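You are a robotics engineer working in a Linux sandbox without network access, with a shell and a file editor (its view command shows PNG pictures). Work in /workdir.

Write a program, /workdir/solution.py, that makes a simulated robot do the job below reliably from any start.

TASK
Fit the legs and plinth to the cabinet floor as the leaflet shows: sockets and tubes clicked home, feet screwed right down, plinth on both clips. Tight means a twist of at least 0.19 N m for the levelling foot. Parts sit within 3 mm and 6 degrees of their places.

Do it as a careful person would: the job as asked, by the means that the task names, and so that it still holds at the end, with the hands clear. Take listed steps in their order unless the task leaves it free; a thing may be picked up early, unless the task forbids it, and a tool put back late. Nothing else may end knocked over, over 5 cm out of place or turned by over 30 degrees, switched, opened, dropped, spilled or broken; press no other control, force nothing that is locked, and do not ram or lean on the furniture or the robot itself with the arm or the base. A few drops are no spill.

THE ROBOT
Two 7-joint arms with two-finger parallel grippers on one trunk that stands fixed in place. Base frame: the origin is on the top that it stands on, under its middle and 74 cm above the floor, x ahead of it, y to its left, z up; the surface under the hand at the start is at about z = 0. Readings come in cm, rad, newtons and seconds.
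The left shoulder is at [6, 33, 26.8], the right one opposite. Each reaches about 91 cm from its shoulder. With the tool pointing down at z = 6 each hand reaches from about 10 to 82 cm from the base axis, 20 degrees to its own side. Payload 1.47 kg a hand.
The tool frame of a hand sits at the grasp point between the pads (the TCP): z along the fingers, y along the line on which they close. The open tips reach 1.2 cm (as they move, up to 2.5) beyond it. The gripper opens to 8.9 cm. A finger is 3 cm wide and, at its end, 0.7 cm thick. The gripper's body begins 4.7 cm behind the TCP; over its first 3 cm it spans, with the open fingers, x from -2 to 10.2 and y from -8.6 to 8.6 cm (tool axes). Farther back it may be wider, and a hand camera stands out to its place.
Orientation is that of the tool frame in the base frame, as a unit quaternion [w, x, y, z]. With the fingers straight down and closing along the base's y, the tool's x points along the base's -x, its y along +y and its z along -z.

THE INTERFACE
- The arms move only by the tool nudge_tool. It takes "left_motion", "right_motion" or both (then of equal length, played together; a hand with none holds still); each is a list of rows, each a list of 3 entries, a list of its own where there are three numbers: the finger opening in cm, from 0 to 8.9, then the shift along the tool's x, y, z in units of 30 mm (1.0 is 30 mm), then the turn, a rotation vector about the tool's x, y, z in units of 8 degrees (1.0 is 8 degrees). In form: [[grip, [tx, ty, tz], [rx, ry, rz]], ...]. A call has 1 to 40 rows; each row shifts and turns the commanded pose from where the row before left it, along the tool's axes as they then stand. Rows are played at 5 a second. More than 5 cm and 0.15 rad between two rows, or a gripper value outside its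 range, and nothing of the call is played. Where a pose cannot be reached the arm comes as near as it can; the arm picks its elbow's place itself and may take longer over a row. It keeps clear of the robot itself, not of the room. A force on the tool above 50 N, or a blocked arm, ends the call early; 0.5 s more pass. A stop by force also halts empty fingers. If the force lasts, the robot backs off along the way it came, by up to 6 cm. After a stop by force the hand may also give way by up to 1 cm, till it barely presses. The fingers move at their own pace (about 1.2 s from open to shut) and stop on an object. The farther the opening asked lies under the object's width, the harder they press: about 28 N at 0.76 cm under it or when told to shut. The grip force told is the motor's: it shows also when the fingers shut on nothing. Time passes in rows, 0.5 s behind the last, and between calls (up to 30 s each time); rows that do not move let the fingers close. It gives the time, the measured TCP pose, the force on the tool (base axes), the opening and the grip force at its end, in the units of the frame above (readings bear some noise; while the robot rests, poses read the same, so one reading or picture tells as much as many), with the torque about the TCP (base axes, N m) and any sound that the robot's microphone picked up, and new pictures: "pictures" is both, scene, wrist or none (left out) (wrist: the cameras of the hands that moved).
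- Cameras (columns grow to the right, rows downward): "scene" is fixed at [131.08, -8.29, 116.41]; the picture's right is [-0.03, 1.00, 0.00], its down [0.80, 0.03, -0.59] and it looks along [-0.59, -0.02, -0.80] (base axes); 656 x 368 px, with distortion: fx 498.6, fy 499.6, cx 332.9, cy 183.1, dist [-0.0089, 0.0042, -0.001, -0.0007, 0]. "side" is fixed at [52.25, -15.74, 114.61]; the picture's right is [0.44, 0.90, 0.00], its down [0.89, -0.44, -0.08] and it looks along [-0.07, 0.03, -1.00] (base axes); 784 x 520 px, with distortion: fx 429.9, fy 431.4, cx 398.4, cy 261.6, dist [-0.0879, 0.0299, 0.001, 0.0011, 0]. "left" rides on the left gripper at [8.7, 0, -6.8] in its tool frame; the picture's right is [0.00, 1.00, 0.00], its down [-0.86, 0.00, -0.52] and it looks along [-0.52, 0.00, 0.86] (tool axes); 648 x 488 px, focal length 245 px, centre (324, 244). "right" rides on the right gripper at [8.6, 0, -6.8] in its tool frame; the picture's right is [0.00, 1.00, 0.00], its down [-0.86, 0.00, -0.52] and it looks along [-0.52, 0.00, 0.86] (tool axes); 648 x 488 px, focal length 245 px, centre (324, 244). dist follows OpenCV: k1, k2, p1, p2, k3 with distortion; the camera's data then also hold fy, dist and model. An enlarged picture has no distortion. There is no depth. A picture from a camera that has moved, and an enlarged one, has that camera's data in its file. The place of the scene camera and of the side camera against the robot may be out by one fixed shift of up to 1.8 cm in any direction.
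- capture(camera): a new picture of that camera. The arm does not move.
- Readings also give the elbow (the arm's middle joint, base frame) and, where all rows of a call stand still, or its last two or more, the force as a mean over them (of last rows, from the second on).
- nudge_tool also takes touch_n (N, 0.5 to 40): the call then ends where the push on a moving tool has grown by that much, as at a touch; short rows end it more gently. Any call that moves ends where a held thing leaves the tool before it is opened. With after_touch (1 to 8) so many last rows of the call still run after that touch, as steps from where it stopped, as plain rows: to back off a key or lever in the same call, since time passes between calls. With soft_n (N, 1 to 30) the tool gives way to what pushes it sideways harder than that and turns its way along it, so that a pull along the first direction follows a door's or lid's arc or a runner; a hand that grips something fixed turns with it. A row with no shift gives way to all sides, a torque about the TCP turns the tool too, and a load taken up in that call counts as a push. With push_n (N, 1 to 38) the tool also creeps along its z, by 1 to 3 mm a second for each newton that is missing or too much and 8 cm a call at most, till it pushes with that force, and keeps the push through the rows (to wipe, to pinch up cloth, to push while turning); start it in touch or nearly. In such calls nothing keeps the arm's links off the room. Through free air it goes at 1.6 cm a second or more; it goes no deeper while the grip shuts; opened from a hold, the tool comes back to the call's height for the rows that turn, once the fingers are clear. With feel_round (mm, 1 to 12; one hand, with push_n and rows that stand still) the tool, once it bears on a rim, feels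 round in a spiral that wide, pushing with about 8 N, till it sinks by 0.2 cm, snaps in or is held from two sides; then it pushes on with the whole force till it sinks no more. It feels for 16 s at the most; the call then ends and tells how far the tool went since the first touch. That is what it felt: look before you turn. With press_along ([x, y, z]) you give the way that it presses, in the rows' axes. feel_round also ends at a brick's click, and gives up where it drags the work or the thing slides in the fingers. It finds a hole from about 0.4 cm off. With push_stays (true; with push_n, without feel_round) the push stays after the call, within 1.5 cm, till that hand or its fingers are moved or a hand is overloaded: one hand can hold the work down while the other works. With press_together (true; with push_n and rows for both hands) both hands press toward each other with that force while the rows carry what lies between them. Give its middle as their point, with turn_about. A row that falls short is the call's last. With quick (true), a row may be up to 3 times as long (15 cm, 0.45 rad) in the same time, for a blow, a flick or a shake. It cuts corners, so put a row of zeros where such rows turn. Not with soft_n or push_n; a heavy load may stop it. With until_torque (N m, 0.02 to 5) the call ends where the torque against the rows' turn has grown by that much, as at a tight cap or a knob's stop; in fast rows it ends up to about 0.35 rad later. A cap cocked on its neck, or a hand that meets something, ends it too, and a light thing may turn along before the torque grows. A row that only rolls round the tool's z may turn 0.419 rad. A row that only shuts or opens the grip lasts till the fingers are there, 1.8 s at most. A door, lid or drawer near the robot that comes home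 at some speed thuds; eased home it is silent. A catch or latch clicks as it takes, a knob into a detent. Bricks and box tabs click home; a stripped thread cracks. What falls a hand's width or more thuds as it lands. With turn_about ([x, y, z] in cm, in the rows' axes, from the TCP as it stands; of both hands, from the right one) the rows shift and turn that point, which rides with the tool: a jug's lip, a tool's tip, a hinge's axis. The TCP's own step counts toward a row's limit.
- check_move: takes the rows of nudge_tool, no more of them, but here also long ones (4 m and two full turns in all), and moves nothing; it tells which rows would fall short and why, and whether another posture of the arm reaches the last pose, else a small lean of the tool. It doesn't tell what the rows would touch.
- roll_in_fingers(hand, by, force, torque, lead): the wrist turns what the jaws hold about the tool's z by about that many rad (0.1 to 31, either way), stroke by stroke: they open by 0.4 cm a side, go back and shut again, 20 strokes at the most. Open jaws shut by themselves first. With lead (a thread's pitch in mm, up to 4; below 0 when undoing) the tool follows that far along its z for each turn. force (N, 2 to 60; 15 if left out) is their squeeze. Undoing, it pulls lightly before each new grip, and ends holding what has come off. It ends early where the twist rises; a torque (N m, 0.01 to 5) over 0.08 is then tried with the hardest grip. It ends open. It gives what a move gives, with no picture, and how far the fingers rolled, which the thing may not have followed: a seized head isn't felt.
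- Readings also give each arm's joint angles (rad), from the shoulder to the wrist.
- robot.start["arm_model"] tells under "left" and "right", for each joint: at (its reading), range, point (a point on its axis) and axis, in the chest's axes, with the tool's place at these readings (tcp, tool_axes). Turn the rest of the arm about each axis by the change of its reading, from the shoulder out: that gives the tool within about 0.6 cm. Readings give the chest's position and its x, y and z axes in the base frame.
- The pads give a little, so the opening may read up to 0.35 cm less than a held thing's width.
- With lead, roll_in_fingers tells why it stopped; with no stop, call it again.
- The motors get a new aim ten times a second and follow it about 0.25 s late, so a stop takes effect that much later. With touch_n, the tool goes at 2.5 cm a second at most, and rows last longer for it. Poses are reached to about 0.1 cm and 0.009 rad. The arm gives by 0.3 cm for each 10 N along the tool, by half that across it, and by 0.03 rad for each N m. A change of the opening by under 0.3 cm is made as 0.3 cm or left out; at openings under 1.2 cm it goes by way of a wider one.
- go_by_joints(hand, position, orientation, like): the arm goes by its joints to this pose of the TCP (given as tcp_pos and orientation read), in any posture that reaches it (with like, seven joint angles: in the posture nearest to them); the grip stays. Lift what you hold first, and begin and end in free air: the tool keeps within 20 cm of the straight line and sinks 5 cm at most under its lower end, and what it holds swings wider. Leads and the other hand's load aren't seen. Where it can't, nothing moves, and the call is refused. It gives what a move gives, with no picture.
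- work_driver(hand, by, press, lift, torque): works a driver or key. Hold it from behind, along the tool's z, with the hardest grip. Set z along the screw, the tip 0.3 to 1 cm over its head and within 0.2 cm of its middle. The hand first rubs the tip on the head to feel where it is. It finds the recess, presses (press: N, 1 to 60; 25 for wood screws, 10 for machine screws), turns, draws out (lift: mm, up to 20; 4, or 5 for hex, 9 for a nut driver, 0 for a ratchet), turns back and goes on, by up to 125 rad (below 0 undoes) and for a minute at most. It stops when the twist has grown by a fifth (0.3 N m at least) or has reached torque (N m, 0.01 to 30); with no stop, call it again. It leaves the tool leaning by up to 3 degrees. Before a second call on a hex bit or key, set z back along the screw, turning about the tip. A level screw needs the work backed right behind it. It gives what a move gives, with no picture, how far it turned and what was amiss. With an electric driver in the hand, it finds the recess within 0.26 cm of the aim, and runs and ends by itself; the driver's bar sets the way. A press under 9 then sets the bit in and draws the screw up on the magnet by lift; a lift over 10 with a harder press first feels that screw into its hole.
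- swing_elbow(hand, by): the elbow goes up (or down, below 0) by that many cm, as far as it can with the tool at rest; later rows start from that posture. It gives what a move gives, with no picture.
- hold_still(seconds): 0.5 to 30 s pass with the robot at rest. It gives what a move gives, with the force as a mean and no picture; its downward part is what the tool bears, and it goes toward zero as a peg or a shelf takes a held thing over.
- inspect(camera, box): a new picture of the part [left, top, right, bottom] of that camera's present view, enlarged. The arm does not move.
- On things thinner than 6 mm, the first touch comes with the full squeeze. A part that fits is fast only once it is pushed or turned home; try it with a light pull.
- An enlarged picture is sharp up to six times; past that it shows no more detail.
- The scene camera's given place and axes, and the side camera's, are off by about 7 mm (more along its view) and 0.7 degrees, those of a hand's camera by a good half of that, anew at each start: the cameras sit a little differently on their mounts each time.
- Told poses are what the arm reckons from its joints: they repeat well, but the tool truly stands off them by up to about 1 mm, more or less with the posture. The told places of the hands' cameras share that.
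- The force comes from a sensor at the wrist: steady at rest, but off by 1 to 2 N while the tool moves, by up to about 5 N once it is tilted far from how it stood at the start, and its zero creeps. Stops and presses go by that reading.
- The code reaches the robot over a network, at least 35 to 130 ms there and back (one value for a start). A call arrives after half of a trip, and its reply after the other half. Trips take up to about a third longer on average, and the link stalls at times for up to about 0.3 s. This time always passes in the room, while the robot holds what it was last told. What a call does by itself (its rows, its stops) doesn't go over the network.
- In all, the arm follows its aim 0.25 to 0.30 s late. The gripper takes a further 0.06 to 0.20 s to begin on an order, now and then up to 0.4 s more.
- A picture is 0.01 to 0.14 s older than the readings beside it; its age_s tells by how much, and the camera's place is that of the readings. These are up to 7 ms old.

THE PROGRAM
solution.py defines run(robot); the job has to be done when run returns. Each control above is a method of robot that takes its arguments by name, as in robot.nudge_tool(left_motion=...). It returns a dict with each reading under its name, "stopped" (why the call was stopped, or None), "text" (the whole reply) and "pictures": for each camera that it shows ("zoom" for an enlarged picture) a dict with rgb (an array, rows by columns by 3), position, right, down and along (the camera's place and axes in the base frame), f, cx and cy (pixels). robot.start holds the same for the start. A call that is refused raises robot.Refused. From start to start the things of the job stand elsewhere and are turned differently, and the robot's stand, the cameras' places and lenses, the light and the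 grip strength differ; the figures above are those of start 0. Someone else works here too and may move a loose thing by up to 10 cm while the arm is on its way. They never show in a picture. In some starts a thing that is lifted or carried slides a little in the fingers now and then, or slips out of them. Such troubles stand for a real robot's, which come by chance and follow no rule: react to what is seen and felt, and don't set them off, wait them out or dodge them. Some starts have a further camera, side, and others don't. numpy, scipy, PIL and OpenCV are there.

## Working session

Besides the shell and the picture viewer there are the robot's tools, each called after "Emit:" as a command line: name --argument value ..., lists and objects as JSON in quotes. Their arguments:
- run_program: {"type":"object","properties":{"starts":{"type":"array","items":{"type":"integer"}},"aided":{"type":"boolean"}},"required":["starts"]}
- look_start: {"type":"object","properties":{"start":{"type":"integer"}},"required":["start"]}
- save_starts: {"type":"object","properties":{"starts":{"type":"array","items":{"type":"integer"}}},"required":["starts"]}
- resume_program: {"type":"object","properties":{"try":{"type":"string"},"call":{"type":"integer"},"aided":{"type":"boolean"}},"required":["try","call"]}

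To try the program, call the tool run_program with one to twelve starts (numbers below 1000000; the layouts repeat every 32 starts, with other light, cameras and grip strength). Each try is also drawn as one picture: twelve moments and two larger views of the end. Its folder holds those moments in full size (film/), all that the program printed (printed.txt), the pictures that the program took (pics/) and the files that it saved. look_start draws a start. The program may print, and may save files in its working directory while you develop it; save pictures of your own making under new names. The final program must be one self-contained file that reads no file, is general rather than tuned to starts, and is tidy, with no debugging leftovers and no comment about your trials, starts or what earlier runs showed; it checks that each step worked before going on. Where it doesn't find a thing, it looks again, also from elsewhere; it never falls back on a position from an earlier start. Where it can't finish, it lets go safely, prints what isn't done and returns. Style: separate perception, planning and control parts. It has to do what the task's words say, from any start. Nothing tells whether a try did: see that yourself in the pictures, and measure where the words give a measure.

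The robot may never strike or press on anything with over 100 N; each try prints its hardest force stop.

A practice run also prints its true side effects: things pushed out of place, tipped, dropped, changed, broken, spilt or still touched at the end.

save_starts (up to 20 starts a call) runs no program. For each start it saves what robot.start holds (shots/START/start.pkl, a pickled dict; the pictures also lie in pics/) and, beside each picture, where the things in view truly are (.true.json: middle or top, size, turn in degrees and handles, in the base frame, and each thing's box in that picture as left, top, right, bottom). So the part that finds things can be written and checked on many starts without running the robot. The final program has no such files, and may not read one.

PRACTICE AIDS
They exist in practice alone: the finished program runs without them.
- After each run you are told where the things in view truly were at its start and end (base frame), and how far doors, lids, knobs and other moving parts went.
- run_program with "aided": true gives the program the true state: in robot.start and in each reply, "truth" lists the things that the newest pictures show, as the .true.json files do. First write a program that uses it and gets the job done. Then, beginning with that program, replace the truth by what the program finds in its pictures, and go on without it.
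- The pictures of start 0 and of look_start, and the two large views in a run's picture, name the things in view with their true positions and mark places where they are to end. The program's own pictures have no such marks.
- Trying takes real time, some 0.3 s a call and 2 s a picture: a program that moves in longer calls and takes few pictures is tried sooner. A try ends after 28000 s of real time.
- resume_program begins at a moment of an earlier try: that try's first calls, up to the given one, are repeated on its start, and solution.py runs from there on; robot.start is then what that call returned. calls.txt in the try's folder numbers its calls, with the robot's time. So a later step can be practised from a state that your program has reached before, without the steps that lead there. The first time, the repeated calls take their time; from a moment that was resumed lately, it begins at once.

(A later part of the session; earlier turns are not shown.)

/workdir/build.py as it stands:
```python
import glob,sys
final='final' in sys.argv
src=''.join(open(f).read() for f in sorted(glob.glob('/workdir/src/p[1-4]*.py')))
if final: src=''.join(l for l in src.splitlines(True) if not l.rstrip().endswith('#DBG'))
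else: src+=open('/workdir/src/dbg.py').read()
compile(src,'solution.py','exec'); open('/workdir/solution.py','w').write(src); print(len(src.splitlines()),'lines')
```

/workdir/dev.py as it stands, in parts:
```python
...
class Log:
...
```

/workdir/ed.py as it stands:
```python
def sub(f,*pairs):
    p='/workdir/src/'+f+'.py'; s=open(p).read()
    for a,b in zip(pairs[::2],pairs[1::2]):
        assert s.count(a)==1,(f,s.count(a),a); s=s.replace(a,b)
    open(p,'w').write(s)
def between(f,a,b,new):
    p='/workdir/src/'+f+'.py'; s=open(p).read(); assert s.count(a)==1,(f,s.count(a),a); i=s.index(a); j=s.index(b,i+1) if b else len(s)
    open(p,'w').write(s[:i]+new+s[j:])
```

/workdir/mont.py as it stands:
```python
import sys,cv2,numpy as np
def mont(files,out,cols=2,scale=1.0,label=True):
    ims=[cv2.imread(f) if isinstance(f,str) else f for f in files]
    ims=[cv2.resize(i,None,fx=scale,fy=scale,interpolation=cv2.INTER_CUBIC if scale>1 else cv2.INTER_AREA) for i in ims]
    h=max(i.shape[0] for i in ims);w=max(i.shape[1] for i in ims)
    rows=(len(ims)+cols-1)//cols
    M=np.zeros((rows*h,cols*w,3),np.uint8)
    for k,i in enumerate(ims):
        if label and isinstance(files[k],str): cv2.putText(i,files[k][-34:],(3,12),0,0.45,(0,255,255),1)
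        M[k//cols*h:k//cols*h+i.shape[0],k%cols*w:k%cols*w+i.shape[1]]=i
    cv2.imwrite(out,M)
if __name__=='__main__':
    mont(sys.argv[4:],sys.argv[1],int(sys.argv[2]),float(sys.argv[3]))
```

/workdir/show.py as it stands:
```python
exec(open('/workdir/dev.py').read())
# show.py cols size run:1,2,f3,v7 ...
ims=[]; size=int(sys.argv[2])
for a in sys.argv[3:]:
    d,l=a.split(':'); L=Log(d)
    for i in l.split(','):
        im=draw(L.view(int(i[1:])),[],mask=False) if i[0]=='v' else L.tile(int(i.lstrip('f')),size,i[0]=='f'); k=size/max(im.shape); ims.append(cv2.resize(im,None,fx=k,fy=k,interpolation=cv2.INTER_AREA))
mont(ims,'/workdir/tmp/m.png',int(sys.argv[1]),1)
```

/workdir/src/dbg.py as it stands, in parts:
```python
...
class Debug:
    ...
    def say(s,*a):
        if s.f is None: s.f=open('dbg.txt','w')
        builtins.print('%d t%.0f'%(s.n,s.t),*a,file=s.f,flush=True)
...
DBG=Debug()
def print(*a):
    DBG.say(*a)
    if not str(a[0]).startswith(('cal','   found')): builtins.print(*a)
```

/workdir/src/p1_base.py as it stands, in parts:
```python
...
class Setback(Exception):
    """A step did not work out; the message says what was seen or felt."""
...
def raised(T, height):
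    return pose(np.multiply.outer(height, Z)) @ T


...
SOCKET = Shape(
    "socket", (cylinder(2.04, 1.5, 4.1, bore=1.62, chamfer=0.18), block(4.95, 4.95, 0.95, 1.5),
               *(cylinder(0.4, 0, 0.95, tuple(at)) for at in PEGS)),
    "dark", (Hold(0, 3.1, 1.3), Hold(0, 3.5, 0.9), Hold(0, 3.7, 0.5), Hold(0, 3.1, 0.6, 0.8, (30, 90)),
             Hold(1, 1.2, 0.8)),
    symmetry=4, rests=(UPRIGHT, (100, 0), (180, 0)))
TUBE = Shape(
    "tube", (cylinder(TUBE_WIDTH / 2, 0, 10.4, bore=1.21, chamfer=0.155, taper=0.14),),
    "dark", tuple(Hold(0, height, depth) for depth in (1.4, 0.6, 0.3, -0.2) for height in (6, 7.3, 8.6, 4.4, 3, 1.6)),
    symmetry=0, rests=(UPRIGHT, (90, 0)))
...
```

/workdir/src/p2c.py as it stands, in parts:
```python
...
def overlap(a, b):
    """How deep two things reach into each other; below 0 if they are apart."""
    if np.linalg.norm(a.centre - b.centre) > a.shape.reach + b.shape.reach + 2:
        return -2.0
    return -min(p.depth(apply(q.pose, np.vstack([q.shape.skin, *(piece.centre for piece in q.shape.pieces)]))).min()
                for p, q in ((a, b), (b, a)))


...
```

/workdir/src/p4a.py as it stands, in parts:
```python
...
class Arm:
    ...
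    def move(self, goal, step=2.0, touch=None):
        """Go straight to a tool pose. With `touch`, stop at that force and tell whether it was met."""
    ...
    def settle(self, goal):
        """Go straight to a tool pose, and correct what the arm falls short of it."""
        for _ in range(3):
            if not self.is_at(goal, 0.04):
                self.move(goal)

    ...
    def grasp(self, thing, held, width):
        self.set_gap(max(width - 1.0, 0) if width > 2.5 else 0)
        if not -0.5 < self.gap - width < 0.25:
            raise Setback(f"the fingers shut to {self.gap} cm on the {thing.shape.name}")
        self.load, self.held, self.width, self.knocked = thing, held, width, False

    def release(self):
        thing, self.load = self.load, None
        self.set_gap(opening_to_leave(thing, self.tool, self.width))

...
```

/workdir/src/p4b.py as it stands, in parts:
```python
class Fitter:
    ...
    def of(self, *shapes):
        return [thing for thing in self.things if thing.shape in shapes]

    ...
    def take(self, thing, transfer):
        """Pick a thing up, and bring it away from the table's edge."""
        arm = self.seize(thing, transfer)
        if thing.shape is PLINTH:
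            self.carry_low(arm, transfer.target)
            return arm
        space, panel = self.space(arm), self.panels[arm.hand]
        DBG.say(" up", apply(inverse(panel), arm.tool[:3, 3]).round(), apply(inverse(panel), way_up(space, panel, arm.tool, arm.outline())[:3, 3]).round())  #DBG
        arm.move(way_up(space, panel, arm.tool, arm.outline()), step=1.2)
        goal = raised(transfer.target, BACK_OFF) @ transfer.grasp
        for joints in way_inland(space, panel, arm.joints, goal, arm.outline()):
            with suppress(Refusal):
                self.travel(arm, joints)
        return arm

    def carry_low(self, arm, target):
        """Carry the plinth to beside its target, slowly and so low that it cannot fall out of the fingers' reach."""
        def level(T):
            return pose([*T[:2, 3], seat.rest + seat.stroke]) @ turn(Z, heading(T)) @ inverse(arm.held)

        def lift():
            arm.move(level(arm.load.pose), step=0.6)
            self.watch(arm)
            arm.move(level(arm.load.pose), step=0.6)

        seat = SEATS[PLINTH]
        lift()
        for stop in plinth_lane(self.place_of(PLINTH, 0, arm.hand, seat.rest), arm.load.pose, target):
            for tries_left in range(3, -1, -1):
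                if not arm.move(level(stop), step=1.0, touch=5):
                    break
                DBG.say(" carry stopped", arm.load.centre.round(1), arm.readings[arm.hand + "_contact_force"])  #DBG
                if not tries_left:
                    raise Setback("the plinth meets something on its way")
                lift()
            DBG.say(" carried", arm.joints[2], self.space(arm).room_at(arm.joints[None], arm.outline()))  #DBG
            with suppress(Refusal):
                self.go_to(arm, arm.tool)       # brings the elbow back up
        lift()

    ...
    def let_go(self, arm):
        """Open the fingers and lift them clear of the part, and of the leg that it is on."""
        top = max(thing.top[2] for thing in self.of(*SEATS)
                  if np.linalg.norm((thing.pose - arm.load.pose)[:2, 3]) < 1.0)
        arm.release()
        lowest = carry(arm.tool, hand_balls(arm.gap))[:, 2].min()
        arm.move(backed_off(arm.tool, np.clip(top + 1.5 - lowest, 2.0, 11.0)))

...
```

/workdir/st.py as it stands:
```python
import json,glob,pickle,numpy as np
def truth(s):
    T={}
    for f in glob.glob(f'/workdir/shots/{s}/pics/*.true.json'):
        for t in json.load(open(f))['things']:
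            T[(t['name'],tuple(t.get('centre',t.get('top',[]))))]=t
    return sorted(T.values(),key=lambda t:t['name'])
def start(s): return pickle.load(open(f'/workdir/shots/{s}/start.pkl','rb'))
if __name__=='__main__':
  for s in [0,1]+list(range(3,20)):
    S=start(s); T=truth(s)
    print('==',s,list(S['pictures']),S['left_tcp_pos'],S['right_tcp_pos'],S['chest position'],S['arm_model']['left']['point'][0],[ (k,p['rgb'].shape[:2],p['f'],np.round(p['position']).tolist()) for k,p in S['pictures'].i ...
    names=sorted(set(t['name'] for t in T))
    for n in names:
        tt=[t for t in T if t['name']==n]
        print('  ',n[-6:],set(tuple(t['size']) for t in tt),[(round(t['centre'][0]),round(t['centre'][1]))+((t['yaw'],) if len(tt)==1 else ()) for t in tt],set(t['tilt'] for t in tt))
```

Emit:
run_program --starts '[295,297,300,303,309,311]' --aided true

```text
start 295: the program ran to its end; ended at 1350 s after 718 calls; force stops 1, the hardest at 50 N; side effects: none; picture: runs/046_start295/film.png
truly, at the start (base frame, cm): plinth clip middle [38.2, 24.0, 1.9], turned -165.0 degrees; plinth clip middle [17.0, 36.4, 1.9], turned -147.0 degrees; plinth board middle [76.3, -33.2, 7.5], turned 45.0 degrees; leg socket middle [34.8, 16.6, 2.1], turned 136.0 degrees; leg tube middle [71.6, -7.0, 1.5], turned 54.0 degrees; levelling foot middle [61.0, -20.1, 2.5], turned -83.0 degrees; leg socket middle [25.9, 24.1, 2.1], turned 110.0 degrees; leg tube middle [73.8, -13.0, 1.5], turned -106.0 degrees; levelling foot middle [68.4, -29.5, 2.5], turned 142.0 degrees; leg socket middle [24.2, 3.5, 2.1], turned -74.0 degrees; leg tube middle [65.8, -14.9, 5.2], turned 131.0 degrees; levelling foot middle [46.2, -32.5, 2.5], turned -84.0 degrees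; leg socket middle [11.0, 4.8, 2.1], turned 122.0 degrees; leg tube middle [74.9, -23.2, 1.5], turned 176.0 degrees; levelling foot middle [59.2, -39.8, 2.5], turned 60.0 degrees; cabinet floor panel middle [47.5, -4.1, 0.9], turned 135.0 degrees
truly, at the end (base frame, cm): plinth clip middle [49.2, -16.4, 6.9], turned 134.0 degrees; plinth clip middle [35.2, -2.2, 6.9], turned 135.0 degrees; plinth board middle [39.5, -12.0, 8.9], turned 134.0 degrees; leg socket middle [61.0, -4.9, 3.0], turned 135.0 degrees; leg tube middle [50.3, -15.4, 7.6], turned 154.0 degrees; levelling foot middle [46.9, 9.3, 13.9], turned -73.0 degrees; leg socket middle [46.9, 9.3, 3.0], turned 135.0 degrees; leg tube middle [46.9, 9.3, 7.6], turned -139.0 degrees; levelling foot middle [50.3, -15.4, 13.9], turned 140.0 degrees; leg socket middle [50.3, -15.4, 3.0], turned -135.0 degrees; leg tube middle [36.2, -1.2, 7.6], turned 129.0 degrees; levelling foot middle [36.2, -1.2, 13.9], turned -66.0 degrees; leg socket middle [36.2, -1.2, 3.0], turned 134.0 degrees; leg tube middle [61.0, -4.9, 7.6], turned -90.0 degrees; levelling foot middle [61.0, -4.9, 13.9], turned 72.0 degrees; cabinet leaflet middle [40.0, -51.9, 13.3], turned 138.0 degrees
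Trying again: the tube does not click this way up.
Trying again: the tube does not click this way up.
Trying again: the tube does not click this way up.
Trying again: the left hand cannot get to its goal.
Trying again: the left hand cannot get to its goal.

start 297: the program ran to its end; ended at 1369 s after 731 calls; force stops 0; side effects: none; picture: runs/046_start297/film.png
truly, at the start (base frame, cm): plinth clip middle [39.4, 21.0, 1.9], turned -166.0 degrees; plinth clip middle [36.3, 33.6, 1.9], turned -172.0 degrees; plinth board middle [76.3, -33.2, 7.5], turned 45.0 degrees; leg socket middle [28.8, 16.3, 2.1], turned -76.0 degrees; leg tube middle [75.8, -9.5, 1.5], turned 43.0 degrees; levelling foot middle [61.3, -20.7, 2.5], turned -173.0 degrees; leg socket middle [26.0, 27.5, 2.1], turned 113.0 degrees; leg tube middle [83.0, -15.8, 1.5], turned 45.0 degrees; levelling foot middle [57.0, -40.8, 2.5], turned -100.0 degrees; leg socket middle [21.6, -8.3, 2.1], turned -78.0 degrees; leg tube middle [69.5, -13.8, 1.5], turned -31.0 degrees; levelling foot middle [42.8, -32.0, 2.5], turned 147.0 degrees; leg socket middle [16.6, 21.7, 2.1], turned -64.0 degrees; leg tube middle [75.2, -21.7, 5.2], turned 151.0 degrees; levelling foot middle [69.4, -26.7, 2.5], turned 172.0 degrees; cabinet floor panel middle [47.5, -4.1, 0.9], turned 135.0 degrees
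truly, at the end (base frame, cm): plinth clip middle [49.3, -16.5, 7.0], turned 136.0 degrees; plinth clip middle [35.2, -2.3, 6.9], turned 135.0 degrees; plinth board middle [39.5, -12.1, 8.9], turned 135.0 degrees; leg socket middle [61.0, -4.9, 3.0], turned -135.0 degrees; leg tube middle [61.0, -4.9, 7.6], turned 3.0 degrees; levelling foot middle [46.9, 9.3, 13.9], turned -161.0 degrees; leg socket middle [36.2, -1.2, 3.0], turned 44.0 degrees; leg tube middle [46.9, 9.3, 7.6], turned -30.0 degrees; levelling foot middle [50.3, -15.4, 13.9], turned -92.0 degrees; leg socket middle [50.3, -15.4, 3.0], turned -135.0 degrees; leg tube middle [50.3, -15.4, 7.6], turned -67.0 degrees; levelling foot middle [36.2, -1.2, 13.9], turned 158.0 degrees; leg socket middle [46.9, 9.3, 3.0], turned -45.0 degrees; leg tube middle [36.2, -1.2, 7.6], turned 157.0 degrees; levelling foot middle [61.0, -4.9, 13.9], turned 165.0 degrees; cabinet leaflet middle [38.2, -51.8, 13.3], turned 135.0 degrees
Trying again: the tube does not click this way up.
Trying again: the tube does not click this way up.
Trying again: the tube does not click this way up.

start 300: the program ran to its end; ended at 1388 s after 769 calls; force stops 0; side effects: none; picture: runs/046_start300/film.png
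truly, at the start (base frame, cm): plinth clip middle [30.3, 14.1, 1.9], turned 71.0 degrees; plinth clip middle [12.4, 24.0, 1.9], turned -79.0 degrees; plinth board middle [69.3, -40.3, 7.5], turned 45.0 degrees; leg socket middle [24.0, 8.7, 2.1], turned 142.0 degrees; leg tube middle [62.6, -7.9, 1.5], turned -45.0 degrees; levelling foot middle [55.9, -30.9, 2.5], turned -29.0 degrees; leg socket middle [17.5, 12.6, 2.1], turned 136.0 degrees; leg tube middle [71.1, -18.5, 1.5], turned 64.0 degrees; levelling foot middle [46.5, -41.1, 2.5], turned -29.0 degrees; leg socket middle [10.0, -2.2, 2.1], turned -40.0 degrees; leg tube middle [58.3, -19.7, 5.2], turned -53.0 degrees; levelling foot middle [35.2, -31.3, 2.5], turned -140.0 degrees; leg socket middle [4.2, 9.1, 2.1], turned 139.0 degrees; leg tube middle [64.3, -24.0, 1.5], turned 52.0 degrees; levelling foot middle [62.8, -36.7, 2.5], turned 124.0 degrees; cabinet floor panel middle [40.4, -11.2, 0.9], turned 135.0 degrees
truly, at the end (base frame, cm): plinth clip middle [30.3, 14.1, 1.9], turned 71.0 degrees; plinth clip middle [12.4, 24.0, 1.9], turned -79.0 degrees; plinth board middle [69.3, -40.3, 7.5], turned 45.0 degrees; leg socket middle [53.6, -11.7, 3.2], turned 135.0 degrees; leg tube middle [62.6, -7.9, 1.5], turned -45.0 degrees; levelling foot middle [55.9, -30.9, 2.5], turned -29.0 degrees; leg socket middle [43.0, -22.3, 3.2], turned 45.0 degrees; leg tube middle [21.1, 3.7, 1.6], turned 120.0 degrees; levelling foot middle [46.5, -41.1, 2.5], turned -29.0 degrees; leg socket middle [39.5, 2.5, 4.0], turned -135.0 degrees; leg tube middle [29.0, -8.2, 8.6], turned -42.0 degrees; levelling foot middle [35.2, -31.3, 2.5], turned -140.0 degrees; leg socket middle [28.9, -8.1, 4.0], turned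 135.0 degrees; leg tube middle [39.7, 2.3, 8.6], turned 150.0 degrees; levelling foot middle [62.8, -36.7, 2.5], turned 124.0 degrees; cabinet leaflet middle [37.0, -56.2, 13.3], turned 136.0 degrees
Trying again: the socket has to be taken another way.
Trying again: the tube does not click this way up.
Trying again: the tube did not click.
Trying again: the tube did not click.
Trying again: the tube does not go into its place.
Trying again: the tube does not go into its place.
Trying again: the tube has to be taken another way.
Trying again: the tube did not click.
Trying again: the tube does not go into its place.
Trying again: the tube has to be taken another way.
Giving up: the tube does not go into its place.
Not done: tube 2, tube 3, tube 4, clip 1, clip 2, foot 1, foot 2, foot 3, foot 4, plinth 1

start 303: the program ran to its end; ended at 1379 s after 699 calls; force stops 0; side effects: none; picture: runs/046_start303/film.png
truly, at the start (base frame, cm): plinth clip middle [37.9, 21.5, 1.9], turned -37.0 degrees; plinth clip middle [24.2, 36.1, 1.9], turned 143.0 degrees; plinth board middle [76.3, -33.2, 7.5], turned 45.0 degrees; leg socket middle [29.1, 13.7, 2.1], turned -4.0 degrees; leg tube middle [71.2, -10.5, 1.5], turned -141.0 degrees; levelling foot middle [46.4, -31.9, 2.5], turned 51.0 degrees; leg socket middle [21.4, 24.8, 2.1], turned -62.0 degrees; leg tube middle [79.9, -18.8, 5.2], turned 121.0 degrees; levelling foot middle [71.6, -28.9, 2.5], turned 138.0 degrees; leg socket middle [19.9, -0.8, 2.1], turned 170.0 degrees; leg tube middle [60.0, -21.3, 1.5], turned -165.0 degrees; levelling foot middle [62.9, -32.2, 2.5], turned 75.0 degrees; leg socket middle [12.0, 14.2, 2.1], turned 47.0 degrees; leg tube middle [70.7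, -18.5, 1.5], turned -163.0 degrees; levelling foot middle [54.4, -39.4, 2.5], turned -113.0 degrees; cabinet floor panel middle [47.5, -4.1, 0.9], turned 135.0 degrees
truly, at the end (base frame, cm): plinth clip middle [49.4, -16.5, 6.9], turned 135.0 degrees; plinth clip middle [35.3, -2.3, 6.9], turned 135.0 degrees; plinth board middle [39.6, -12.0, 8.9], turned 135.0 degrees; leg socket middle [61.0, -4.9, 3.0], turned -45.0 degrees; leg tube middle [46.9, 9.3, 7.6], turned 129.0 degrees; levelling foot middle [36.2, -1.3, 13.9], turned 58.0 degrees; leg socket middle [46.9, 9.3, 3.0], turned -45.0 degrees; leg tube middle [36.2, -1.3, 7.6], turned 165.0 degrees; levelling foot middle [50.3, -15.5, 13.9], turned 129.0 degrees; leg socket middle [50.3, -15.5, 3.0], turned 135.0 degrees; leg tube middle [61.0, -4.9, 7.6], turned 161.0 degrees; levelling foot middle [46.9, 9.3, 13.9], turned 79.0 degrees; leg socket middle [36.2, -1.3, 3.0], turned 45.0 degrees; leg tube middle [50.3, -15.5, 7.6], turned 148.0 degrees; levelling foot middle [61.0, -4.9, 13.9], turned -106.0 degrees; cabinet leaflet middle [37.1, -49.6, 13.3], turned 122.0 degrees
Trying again: a socket is not where it was.
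Trying again: the tube does not click this way up.
Trying again: the tube does not click this way up.
Trying again: the tube does not click this way up.

start 309: the program ran to its end; ended at 1699 s after 851 calls; force stops 0; side effects: none; picture: runs/046_start309/film.png
truly, at the start (base frame, cm): plinth clip middle [37.5, 22.2, 1.9], turned -61.0 degrees; plinth clip middle [29.9, 34.0, 1.9], turned 99.0 degrees; plinth board middle [76.3, -33.2, 7.5], turned 45.0 degrees; leg socket middle [32.7, 12.2, 2.1], turned 122.0 degrees; leg tube middle [73.2, -8.5, 1.5], turned 115.0 degrees; levelling foot middle [59.7, -20.9, 2.5], turned 162.0 degrees; leg socket middle [26.2, 22.8, 2.1], turned 167.0 degrees; leg tube middle [79.4, -17.1, 1.5], turned 118.0 degrees; levelling foot middle [63.4, -32.9, 2.5], turned -69.0 degrees; leg socket middle [20.7, -5.0, 2.1], turned 24.0 degrees; leg tube middle [66.8, -14.6, 1.5], turned -125.0 degrees; levelling foot middle [49.0, -34.9, 2.5], turned -151.0 degrees; leg socket middle [9.4, 10.0, 2.1], turned 82.0 degrees; leg tube middle [70.4, -22.0, 1.5], turned -139.0 degrees; levelling foot middle [77.0, -47.1, 2.5], turned 69.0 degrees; cabinet floor panel middle [47.5, -4.1, 0.9], turned 135.0 degrees
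truly, at the end (base frame, cm): plinth clip middle [49.3, -16.4, 6.9], turned 136.0 degrees; plinth clip middle [35.2, -2.2, 6.9], turned 135.0 degrees; plinth board middle [39.5, -12.0, 8.9], turned 135.0 degrees; leg socket middle [50.3, -15.4, 3.0], turned 44.0 degrees; leg tube middle [36.2, -1.2, 7.6], turned 159.0 degrees; levelling foot middle [46.9, 9.3, 13.9], turned 169.0 degrees; leg socket middle [61.0, -4.9, 3.0], turned 135.0 degrees; leg tube middle [61.0, -4.9, 7.6], turned 94.0 degrees; levelling foot middle [61.0, -4.9, 13.9], turned -62.0 degrees; leg socket middle [46.9, 9.3, 3.0], turned -45.0 degrees; leg tube middle [46.9, 9.3, 7.6], turned -56.0 degrees; levelling foot middle [36.2, -1.2, 13.9], turned -135.0 degrees; leg socket middle [36.2, -1.2, 3.0], turned 134.0 degrees; leg tube middle [50.3, -15.4, 7.6], turned 129.0 degrees; levelling foot middle [50.3, -15.4, 13.9], turned 151.0 degrees; cabinet leaflet middle [35.1, -46.8, 13.3], turned 141.0 degrees
Trying again: the tube does not click this way up.
Trying again: the tube does not click this way up.
Trying again: a tube is not where it was.
Trying again: the tube does not click this way up.
Trying again: the tube has to be taken another way.
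Trying again: the tube does not click this way up.
Trying again: the tube does not click this way up.

start 311: the program ran to its end; ended at 1517 s after 793 calls; force stops 0; side effects: none; picture: runs/046_start311/film.png
truly, at the start (base frame, cm): plinth clip middle [32.9, 15.7, 1.9], turned 46.0 degrees; plinth clip middle [24.4, 22.4, 1.9], turned 88.0 degrees; plinth board middle [69.3, -40.3, 7.5], turned 45.0 degrees; leg socket middle [27.1, 6.1, 2.1], turned 129.0 degrees; leg tube middle [65.2, -15.0, 5.2], turned 130.0 degrees; levelling foot middle [52.0, -29.0, 2.5], turned 155.0 degrees; leg socket middle [11.6, 16.3, 2.1], turned -51.0 degrees; leg tube middle [70.7, -24.2, 1.5], turned -146.0 degrees; levelling foot middle [63.3, -35.1, 2.5], turned 60.0 degrees; leg socket middle [21.3, 1.3, 2.1], turned 133.0 degrees; leg tube middle [58.0, -21.2, 1.5], turned 51.0 degrees; levelling foot middle [33.8, -31.3, 2.5], turned 65.0 degrees; leg socket middle [16.8, 9.6, 2.1], turned -69.0 degrees; leg tube middle [64.2, -24.0, 1.5], turned -136.0 degrees; levelling foot middle [47.6, -36.9, 2.5], turned 47.0 degrees; cabinet floor panel middle [40.4, -11.2, 0.9], turned 135.0 degrees
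truly, at the end (base frame, cm): plinth clip middle [42.2, -23.6, 7.0], turned 135.0 degrees; plinth clip middle [28.2, -9.3, 6.9], turned 135.0 degrees; plinth board middle [32.5, -19.2, 8.9], turned 134.0 degrees; leg socket middle [53.9, -12.0, 3.0], turned 135.0 degrees; leg tube middle [29.2, -8.3, 7.6], turned 143.0 degrees; levelling foot middle [39.8, 2.3, 13.9], turned 167.0 degrees; leg socket middle [29.2, -8.3, 3.0], turned -45.0 degrees; leg tube middle [43.2, -22.5, 7.6], turned 134.0 degrees; levelling foot middle [43.2, -22.5, 13.9], turned 52.0 degrees; leg socket middle [39.8, 2.3, 3.0], turned 134.0 degrees; leg tube middle [53.9, -12.0, 7.6], turned -165.0 degrees; levelling foot middle [29.2, -8.3, 13.9], turned 76.0 degrees; leg socket middle [43.2, -22.5, 3.0], turned -135.0 degrees; leg tube middle [39.8, 2.3, 7.6], turned 109.0 degrees; levelling foot middle [53.9, -12.0, 13.9], turned 57.0 degrees; cabinet leaflet middle [32.3, -55.6, 13.3], turned 142.0 degrees
Trying again: the tube does not click this way up.
Trying again: the tube does not click this way up.
Trying again: the tube cannot be brought to its place as it is held.
Trying again: the tube does not click this way up.
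Trying again: the tube does not click this way up.
Trying again: the foot has left the fingers.
```

```bash
cd /workdir && grep -n -m1 "this way up" runs/046_start300/dbg.txt; awk '/CHECKPOINT tube/{c++} c>=2' runs/046_start300/dbg.txt | head -60 | cut -c1-230; echo ------; grep -n -i -E "50 N|force on|overload|short " runs/046_*/dbg.txt | cut -c1-330
```

```text
102:221 t367 Trying again: the tube does not click this way up.
196 t305 CHECKPOINT tube
196 t305 take tube [ 71.  -18.5   1.5] right (Hold(piece=0, height=7.3, depth=0.6, aside=0.0, pitches=(-180, 180)), '1.00 1.50') [30. 60.]
199 t313   pre #21 0.74 [ 0.17 -0.03  0.  ] [ 0.  -0.   0.2] true[-0.09  0.05 -0.05] tilt 90
202 t318  up [-25. -19.   3.] [-25. -15.   8.]
206 t323    found steady 0.80 free 0.92 moved 0.25 [-0.04 -0.02  0.07]
206 t323   held #22 0.80 [0. 0. 0.] [0. 0. 0.] true[-0.1   0.04  0.06] tilt 180
206 t323   mate #23 0.81 [-0.03 -0.14  0.05] [0. 0. 0.] true[0.05 0.   0.05] tilt 0
208 t327  enter 4.82
209 t346    > nudge_tool  the right tool went since the first touch: [0.24, -0.21, -0.04]
209 t346  in 2.31 [-1.7, 9.4, 6.7]
217 t358  press 25 0 -1.09 -1.17
218 t361  press 31 0 -1.09 -1.14
219 t364  press 38 0 -1.09 -1.15
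221 t367 Trying again: the tube does not click this way up.
221 t367 take tube [39.7  2.2  7.7] right (Hold(piece=0, height=4.4, depth=0.6, aside=0.0, pitches=(-180, 180)), '1.00 1.26') [60. 30.]
225 t402   pre #24 0.88 [ 0.04 -0.05  0.  ] [0. 0. 0.] true[ 0.07  0.03 -0.1 ] tilt 180
228 t407  up [11. -8.  9.] [11. -8. 14.]
232 t413    found steady 0.86 free 0.86 moved 0.10 [0.05 0.03 0.05]
232 t413   held #25 0.86 [0. 0. 0.] [0. 0. 0.] true[-0.07 -0.01 -0.12] tilt 90
236 t420 take tube [ 64.3 -24.1   1.5] right (Hold(piece=0, height=6, depth=0.6, aside=0.0, pitches=(-180, 180)), '1.00 1.50') [30. 60.]
240 t427   pre #26 0.84 [-0.1  -0.03  0.  ] [0.  0.  0.2] true[ 0.05  0.1  -0.05] tilt 90
243 t431  up [-26.  -9.   3.] [-26.  -9.   8.]
247 t437    found steady 0.27 free 0.80 moved 0.76 [-0.28 -0.04  0.32]
247 t437   held #27 0.80 [-0.28 -0.04  0.32] [-0.  -3.6 -0. ] true[-0.05 -0.02  0.02] tilt 175
247 t437   mate #28 0.29 [-0.19 -0.19  0.34] [0. 0. 0.] true[ 0.56 -0.13  1.05] tilt 3
251 t441  enter 5.81
252 t449    > nudge_tool it sank and bears again, or is held from two sides the right tool went since the first touch: [0.29, 0.1, -2.39]
253 t450  in 3.43 [-0.7, -0.1, 1.4]
256 t453    found steady 0.69 free 0.77 moved 0.28 [-0.08  0.06  0.06]
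256 t453   held #29 0.69 [0. 0. 0.] [0. 0. 0.] true[-0.12  0.02  0.07] tilt 177
256 t453   mate #30 0.35 [-0.02 -0.16  0.04] [0. 0. 0.] true[ 0.14 -0.01  1.05] tilt 3
260 t457  enter 5.8
261 t464    > nudge_tool it sank and bears again, or is held from two sides the right tool went since the first touch: [0.38, 0.19, -1.4]
262 t465  in 4.1 [-0.4, -0.3, -5.8]
265 t467    found steady 0.79 free 0.79 moved 0.12 [-0.03  0.02  0.02]
265 t467   held #31 0.79 [0. 0. 0.] [0. 0. 0.] true[-0.08 -0.01  0.09] tilt 178
265 t467   mate #32 0.17 [ 0.16  0.03 -0.24] [0. 0. 0.] true[-0.43  0.36  1.95] tilt 3
270 t472  enter 5.44
271 t478    > nudge_tool it sank and bears again, or is held from two sides the right tool went since the first touch: [0.05, 0.19, -2.64]
271 t478  in 2.8 [-0.4, 0.6, 2.2]
278 t487 Trying again: the tube did not click.
290 t502 world 9 missing ['tube'] views 70
298 t535   meas #33 0.41 [ 0.36 -0.19  0.  ] [0. 0. 0.] true[-0.05 -0.03  1.2 ] tilt 180
305 t545   meas #36 0.39 [ 0.49 -0.27  0.  ] [0. 0. 0.] true[-0.01 -0.18  1.2 ] tilt 180
316 t561    found perched [39.5  2.6  8.9] 180 0.73 0.61
316 t561 take tube [39.5  2.6  8.9] right (Hold(piece=0, height=6, depth=0.6, aside=0.0, pitches=(-180, 180)), '1.00 1.34') [60. 30.]
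318 t593    > DEV [ 1.16 -0.01  0.    2.46 -1.5   0.93  2.31] [ 0.787 -0.012  0.374  2.461 -1.504  0.918  2.314]
320 t594   pre #39 0.84 [-0.07  0.    0.  ] [0. 0. 0.] true[ 0.08  0.   -0.06] tilt 180
323 t599  up [12. -8.  9.] [12. -8. 14.]
327 t606    found steady 0.49 free 0.86 moved 0.31 [-0.03 -0.02 -0.11]
327 t606   held #40 0.86 [-0.03 -0.02 -0.11] [-0.  2.  0.] true[ 0.06 -0.02 -0.13] tilt 92
339 t623  ends [ 13. -17.   2.] [[0.79, 0.86], [0.81, 0.72], [0.86, 0.76]]
347 t629  MORE [[0.79, 0.86], [0.81, 0.72], [0.86, 0.76], [0.88, 0.8], [0.89, 0.87], [0.83, 0.88], [0.84, 0.79]]
347 t629 SABOTAGE flip [ 13.5 -16.8   1.8]
347 t629 take tube [ 13.5 -16.8   1.8] left (Hold(piece=0, height=7.3, depth=-0.2, aside=0.0, pitches=(-180, 180)), '1.00 1.50') [60. 30.]
350 t636   pre #41 0.72 [ 0.19 -0.1   0.  ] [-0.  -0.   0.5] true[ 0.03 -0.07 -0.15] tilt 90
353 t641  up [16. 19.  3.] [16. 19.  8.]
358 t648    found steady 0.90 free 0.87 moved 0.42 [-0.06  0.    0.29]
358 t648   held #42 0.90 [0. 0. 0.] [0. 0. 0.] true[ 0.01  0.18 -0.15] tilt 179
358 t648   mate #43 0.16 [-0.35  0.25  0.2 ] [0. 0. 0.] true[-0.31  0.25  1.05] tilt 2
------
runs/046_start295/dbg.txt:78:187 t284    > nudge_tool the force on the tool passed its limit at 50 N (the readings are from after the stop) heard: snap
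runs/046_start295/dbg.txt:192:429 t778    > nudge_tool  left hand out of reach, approached as far as the arm can: row 5 (row 5: the arm would meet the robot's body; short by 1.4 cm and 0.052 rad)
runs/046_start295/dbg.txt:193:430 t779    > nudge_tool  left hand out of reach, approached as far as the arm can: row 1 (row 1: the arm would meet the robot's body; short by 1.5 cm and 0.07 rad)
runs/046_start295/dbg.txt:194:431 t780    > nudge_tool  left hand out of reach, approached as far as the arm can: row 1 (row 1: the arm would meet the robot's body; short by 1.5 cm and 0.07 rad)
runs/046_start295/dbg.txt:195:431 t780  short [-1.15 -0.29 -0.95] [ 0.02 -0.03  0.06] [-0.021 -0.471  0.066  2.946 -0.216  1.255 -0.255] ['swing', 'swing', 'swing', 'move']
runs/046_start295/dbg.txt:204:436 t788    > nudge_tool  left hand out of reach, approached as far as the arm can: row 2 (row 2: the arm would meet the robot's body; short by 0.2 cm and 0.052 rad)
runs/046_start295/dbg.txt:208:437 t789    > nudge_tool  left hand out of reach, approached as far as the arm can: row 1 (row 1: the arm would meet the robot's body; short by 0.2 cm and 0.07 rad)
runs/046_start295/dbg.txt:209:438 t790    > nudge_tool  left hand out of reach, approached as far as the arm can: row 1 (row 1: the arm would meet the robot's body; short by 0.2 cm and 0.07 rad)
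runs/046_start295/dbg.txt:210:439 t790    > nudge_tool  left hand out of reach, approached as far as the arm can: row 1 (row 1: the arm would meet the robot's body; short by 0.2 cm and 0.07 rad)
runs/046_start295/dbg.txt:211:439 t790  short [-0.3   0.05 -0.4 ] [ 0.    0.   -0.21] [-0.007 -0.461  0.091  2.923 -0.204  1.286  2.018] ['swing', 'swing', 'swing', 'move']
```

```bash
cd /workdir && for s in 295 297 303 309 311; do grep -h -A5 "this way up" runs/046_start$s/dbg.txt | cut -c1-200 | grep -E "take|held|>"; done
```

```text
215 t329 take tube [46.8  9.3  7.7] right (Hold(piece=0, height=4.4, depth=0.6, aside=0.0, pitches=(-180, 180)), '1.00 1.10') [60. 30.]
226 t370   held #24 0.82 [0. 0. 0.] [0. 0. 0.] true[-0.18 -0.06 -0.  ] tilt 90
285 t505 take tube [ 50.4 -15.5   7.7] right (Hold(piece=0, height=4.4, depth=0.6, aside=0.0, pitches=(-180, 180)), '1.00 1.34') [60. 30.]
293 t539    > REFUSED go_by_joints it found no way there; nothing moved
357 t638 take tube [61.  -4.9  7.7] right (Hold(piece=0, height=4.4, depth=0.6, aside=0.0, pitches=(-180, 180)), '1.00 1.34') [60. 30.]
369 t678   held #42 0.67 [0. 0. 0.] [0. 0. 0.] true[-0.03  0.02 -0.04] tilt 90
233 t360 take tube [47.   9.2  7.7] right (Hold(piece=0, height=4.4, depth=0.6, aside=0.0, pitches=(-180, 180)), '1.00 1.34') [60. 30.]
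245 t403   held #26 0.71 [0. 0. 0.] [0. 0. 0.] true[-0.06 -0.01 -0.05] tilt 90
318 t520 take tube [ 50.5 -15.5   7.7] right (Hold(piece=0, height=4.4, depth=0.6, aside=0.0, pitches=(-180, 180)), '1.00 1.34') [60. 30.]
326 t554    > REFUSED go_by_joints it found no way there; nothing moved
401 t698 take tube [61.  -4.8  7.7] right (Hold(piece=0, height=4.4, depth=0.6, aside=0.0, pitches=(-180, 180)), '1.00 1.34') [60. 30.]
412 t741   held #48 0.69 [0. 0. 0.] [0. 0. 0.] true[-0.02  0.02 -0.12] tilt 90
237 t411 take tube [46.8  9.3  7.7] right (Hold(piece=0, height=4.4, depth=0.6, aside=0.0, pitches=(-180, 180)), '1.00 1.34') [60. 30.]
248 t455   held #25 0.78 [0. 0. 0.] [0. 0. 0.] true[-0.15 -0.14  0.08] tilt 90
306 t557 take tube [ 50.4 -15.5   7.7] right (Hold(piece=0, height=4.4, depth=0.6, aside=0.0, pitches=(-180, 180)), '1.00 1.34') [60. 30.]
314 t595    > REFUSED go_by_joints it found no way there; nothing moved
376 t695 take tube [60.9 -4.9  7.7] right (Hold(piece=0, height=4.4, depth=0.3, aside=0.0, pitches=(-180, 180)), '1.00 0.45') [52. 38.]
387 t740   held #43 0.91 [ 0.15 -0.01  0.01] [-0.  2.  0.] true[-0.22  0.01  0.2 ] tilt 90
209 t325 take tube [36.2 -1.2  7.7] right (Hold(piece=0, height=4.4, depth=0.6, aside=0.0, pitches=(-180, 180)), '1.00 1.14') [60. 30.]
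220 t370   held #20 0.81 [0. 0. 0.] [0. 0. 0.] true[ 0.06 -0.07 -0.02] tilt 90
251 t432 take tube [36.3 -1.3  7.7] right (Hold(piece=0, height=3, depth=0.6, aside=0.0, pitches=(-180, 180)), '1.00 0.84') [52. 38.]
261 t474    > REFUSED go_by_joints it found no way there; nothing moved
317 t567 take tube [36.2 -1.2  7.7] right (Hold(piece=0, height=3, depth=0.6, aside=0.0, pitches=(-180, 180)), '1.00 0.84') [52. 38.]
327 t609   held #31 0.91 [0. 0. 0.] [0. 0. 0.] true[ 0.13 -0.13  0.04] tilt 90
413 t777 take tube [ 50.5 -15.5   7.7] right (Hold(piece=0, height=4.4, depth=0.6, aside=0.0, pitches=(-180, 180)), '1.00 1.34') [60. 30.]
425 t822   held #45 0.76 [0. 0. 0.] [0. 0. 0.] true[-0.02 -0.24  0.05] tilt 90
456 t879 take tube [ 50.4 -15.3   7.7] right (Hold(piece=0, height=4.4, depth=0.6, aside=0.0, pitches=(-180, 180)), '1.00 1.34') [60. 30.]
468 t925   held #50 0.85 [0. 0. 0.] [0. 0. 0.] true[-0.03 -0.1  -0.06] tilt 90
219 t347 take tube [39.8  2.2  7.7] right (Hold(piece=0, height=4.4, depth=0.6, aside=0.0, pitches=(-180, 180)), '1.00 0.99') [60. 30.]
230 t394   held #24 0.79 [0. 0. 0.] [0. 0. 0.] true[-0.13 -0.1   0.04] tilt 90
261 t449 take tube [39.8  2.2  7.7] right (Hold(piece=0, height=4.4, depth=0.6, aside=0.0, pitches=(-180, 180)), '1.00 1.34') [60. 30.]
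272 t491   held #29 0.61 [-0.2  -0.06 -1.07] [-0.   1.7 -0. ] true[-0.07 -0.18 -1.71] tilt 142
326 t574 take tube [39.8  2.1  7.7] right (Hold(piece=0, height=4.4, depth=0.6, aside=0.0, pitches=(-180, 180)), '1.00 1.34') [60. 30.]
339 t620   held #35 0.78 [0. 0. 0.] [0. 0. 0.] true[ 0.01 -0.09 -0.03] tilt 90
396 t721 take tube [ 53.9 -11.9   7.7] left (Hold(piece=0, height=3, depth=0.3, aside=0.0, pitches=(-180, 180)), '1.00 0.45') [52. 38.]
406 t768   held #44 0.87 [0. 0. 0.] [0. 0. 0.] true[0.1  0.05 0.  ] tilt 90
```

```bash
cd /workdir && sed -n 70,82p runs/046_start295/dbg.txt | cut -c1-200; python3 show.py 3 520 046_start300:f24,f25,f28; python3 - <<'E'
exec(open('/workdir/dev.py').read())
L=Log('046_start300')
for e in L.d['views']:
    if 195<e['call']<250: print(e['call'],[(x['name'][-6:],np.round(x['centre'],2).tolist(),x['tilt']) for x in e['truth'] if 'socket' in x['name'] or 'panel' in x['name']])
E
grep -n "def overlap" -A6 src/*.py
```

```text
172 t259   pre #16 0.77 [0.08 0.08 0.  ] [0. 0. 0.] true[ 0.04 -0.07  0.  ] tilt 0
175 t264  up [-20.  -5.   7.] [-20.  -5.  12.]
178 t268    found steady 0.88 free 0.88 moved 0.05 [ 0.02  0.02 -0.04]
178 t268   held #17 0.88 [0. 0. 0.] [0. 0. 0.] true[0.05 0.   0.01] tilt 0
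178 t268   mate #18 0.61 [ 0.04  0.11 -0.  ] [0. 0. 0.] true[0.05 0.02 0.05] tilt 0
180 t272  enter 4.66
181 t275    > nudge_tool it sank and bears again, or is held from two sides the right tool went since the first touch: [0.02, -0.04, -2.11]
181 t275  in 2.52 [-0.1, 0.0, 0.8]
187 t284    > nudge_tool the force on the tool passed its limit at 50 N (the readings are from after the stop) heard: snap
187 t284  press 25 1 -0.93 -1.07
189 t285   seat #19 0.66 [0.01 0.1  0.  ] [0. 0. 0.] true[-0.01  0.03  0.  ] tilt 0
189 t285 CHECKPOINT tube
189 t285 take tube [ 73.7 -13.    1.5] right (Hold(piece=0, height=8.6, depth=0.6, aside=0.0, pitches=(-180, 180)), '1.00 1.50') [30. 60.]
196 [('socket', [53.9, -11.8, 3.0], 0), ('socket', [43.3, -22.4, 3.0], 0), ('socket', [39.7, 2.4, 3.0], 0), ('socket', [29.1, -8.3, 3.0], 0), (' panel', [40.4, -11.1, 0.9], 0)]
199 [('socket', [53.9, -11.8, 3.0], 0), ('socket', [43.3, -22.4, 3.0], 0), ('socket', [39.7, 2.4, 3.0], 0), ('socket', [29.1, -8.3, 3.0], 0), (' panel', [40.4, -11.1, 0.9], 0)]
206 [('socket', [53.9, -11.8, 3.0], 0), ('socket', [43.3, -22.4, 3.0], 0), ('socket', [39.7, 2.4, 3.0], 0), ('socket', [29.1, -8.3, 3.0], 0), (' panel', [40.4, -11.1, 0.9], 0)]
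225 [('socket', [53.9, -12.0, 3.0], 0), ('socket', [43.3, -22.6, 3.0], 0), ('socket', [39.7, 2.1, 3.0], 0), ('socket', [29.1, -8.5, 3.0], 0), (' panel', [40.4, -11.3, 0.9], 0)]
232 [('socket', [54.0, -11.8, 4.0], 3), ('socket', [43.4, -22.3, 3.3], 3), ('socket', [39.9, 2.4, 4.0], 3), ('socket', [29.3, -8.2, 3.3], 3), (' panel', [40.6, -11.0, 1.5], 3)]
240 [('socket', [54.0, -11.8, 4.0], 3), ('socket', [43.4, -22.3, 3.3], 3), ('socket', [39.9, 2.4, 4.0], 3), ('socket', [29.3, -8.2, 3.3], 3), (' panel', [40.6, -11.0, 1.5], 3)]
247 [('socket', [54.0, -11.8, 4.0], 3), ('socket', [43.4, -22.3, 3.3], 3), ('socket', [39.9, 2.4, 4.0], 3), ('socket', [29.3, -8.2, 3.3], 3), (' panel', [40.6, -11.0, 1.5], 3)]
src/p2c.py:30:def overlap(a, b):
src/p2c.py-31-    """How deep two things reach into each other; below 0 if they are apart."""
src/p2c.py-32-    if np.linalg.norm(a.centre - b.centre) > a.shape.reach + b.shape.reach + 2:
src/p2c.py-33-        return -2.0
src/p2c.py-34-    return -min(p.depth(apply(q.pose, np.vstack([q.shape.skin, *(piece.centre for piece in q.shape.pieces)]))).min()
src/p2c.py-35-                for p, q in ((a, b), (b, a)))
src/p2c.py-36-
```

View /workdir/tmp/m.png

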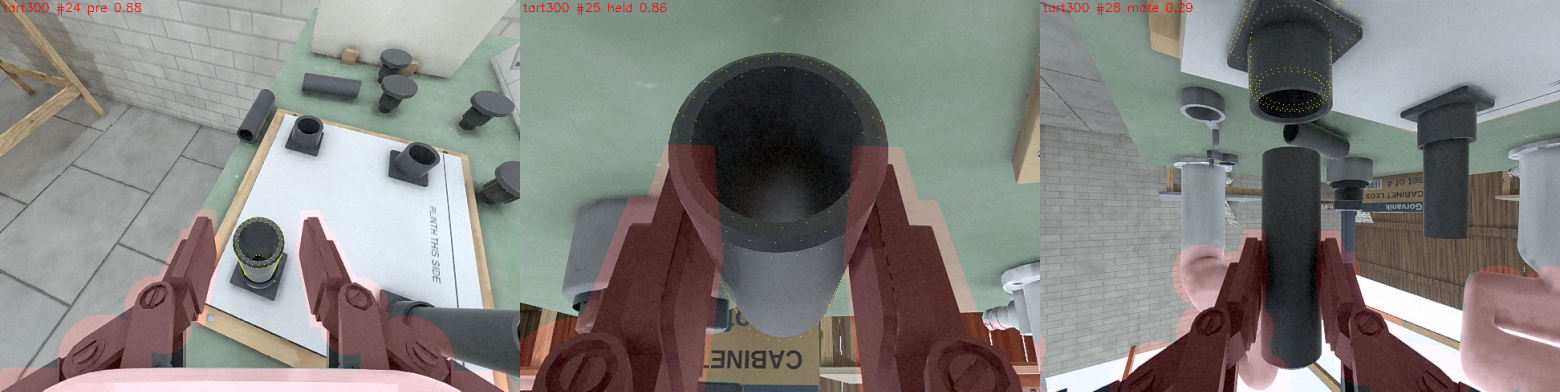

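```bash
cd /workdir && python3 - <<'E'
from ed import *
sub('p4b','''        space, panel = self.space(arm), self.panels[arm.hand]
        DBG.say(" up",''','''        if thing.shape is TUBE and any(overlap(thing, socket) > 1.0 for socket in self.of(SOCKET)):
            self.ease_out(arm)
        space, panel = self.space(arm), self.panels[arm.hand]
        DBG.say(" up",''',
'''    def carry_low(self, arm, target):''','''    def ease_out(self, arm):
        """Draw a tube out of its socket. Where it binds it would lift the panel, so the grip is taken afresh."""
        tube, tool = arm.load, arm.tool
        for _ in range(3):
            if not arm.move(raised(arm.tool, 3.0), step=0.1, touch=3):
                return
            DBG.say(" binds", (arm.tool - tool)[:3, 3].round(2), arm.readings[arm.hand + "_contact_force"])  #DBG
            arm.release()
            arm.settle(tool)
            arm.grasp(tube, arm.held, arm.width)
        self.let_go(arm)
        raise Setback("the tube binds in its socket")

    def carry_low(self, arm, target):''')
E
python3 build.py; echo "046_start300 196" > tmp/resume.txt; echo 0 > tmp/flip.txt
```

```text
2321 lines
```

Emit:
resume_program --try "046_start300" --call 196 --aided true

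```text
start 300: the program ran to its end; ended at 1427 s after 575 calls; force stops 1, the hardest at 109 N; side effects: none; picture: runs/047_start300/film.png
truly, at the start (base frame, cm): plinth clip middle [30.3, 14.1, 1.9], turned 71.0 degrees; plinth clip middle [12.4, 24.0, 1.9], turned -79.0 degrees; plinth board middle [69.3, -40.3, 7.5], turned 45.0 degrees; leg socket middle [24.0, 8.7, 2.1], turned 142.0 degrees; leg tube middle [62.6, -7.9, 1.5], turned -45.0 degrees; levelling foot middle [55.9, -30.9, 2.5], turned -29.0 degrees; leg socket middle [17.5, 12.6, 2.1], turned 136.0 degrees; leg tube middle [71.1, -18.5, 1.5], turned 64.0 degrees; levelling foot middle [46.5, -41.1, 2.5], turned -29.0 degrees; leg socket middle [10.0, -2.2, 2.1], turned -40.0 degrees; leg tube middle [58.3, -19.7, 5.2], turned -53.0 degrees; levelling foot middle [35.2, -31.3, 2.5], turned -140.0 degrees; leg socket middle [4.2, 9.1, 2.1], turned 139.0 degrees; leg tube middle [64.3, -24.0, 1.5], turned 52.0 degrees; levelling foot middle [62.8, -36.7, 2.5], turned 124.0 degrees; cabinet floor panel middle [40.4, -11.2, 0.9], turned 135.0 degrees
truly, at the end (base frame, cm): plinth clip middle [42.1, -23.5, 6.9], turned 134.0 degrees; plinth clip middle [28.1, -9.3, 6.9], turned 135.0 degrees; plinth board middle [32.4, -19.1, 8.9], turned 135.0 degrees; leg socket middle [53.9, -12.0, 3.0], turned 135.0 degrees; leg tube middle [39.8, 2.3, 7.6], turned -58.0 degrees; levelling foot middle [39.8, 2.3, 13.9], turned -18.0 degrees; leg socket middle [43.2, -22.5, 3.0], turned 44.0 degrees; leg tube middle [53.9, -12.0, 7.6], turned -66.0 degrees; levelling foot middle [53.9, -12.0, 13.9], turned -17.0 degrees; leg socket middle [39.8, 2.3, 3.0], turned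 -135.0 degrees; leg tube middle [29.2, -8.3, 7.6], turned -43.0 degrees; levelling foot middle [29.2, -8.3, 13.9], turned -136.0 degrees; leg socket middle [29.2, -8.3, 3.0], turned 134.0 degrees; leg tube middle [43.2, -22.5, 7.6], turned -84.0 degrees; levelling foot middle [43.2, -22.5, 13.9], turned 118.0 degrees; cabinet leaflet middle [37.0, -56.2, 13.3], turned 136.0 degrees
Trying again: the tube does not click this way up.
Trying again: the tube does not click this way up.
Trying again: the tube does not click this way up.
Trying again: the right hand cannot get to its goal.
```

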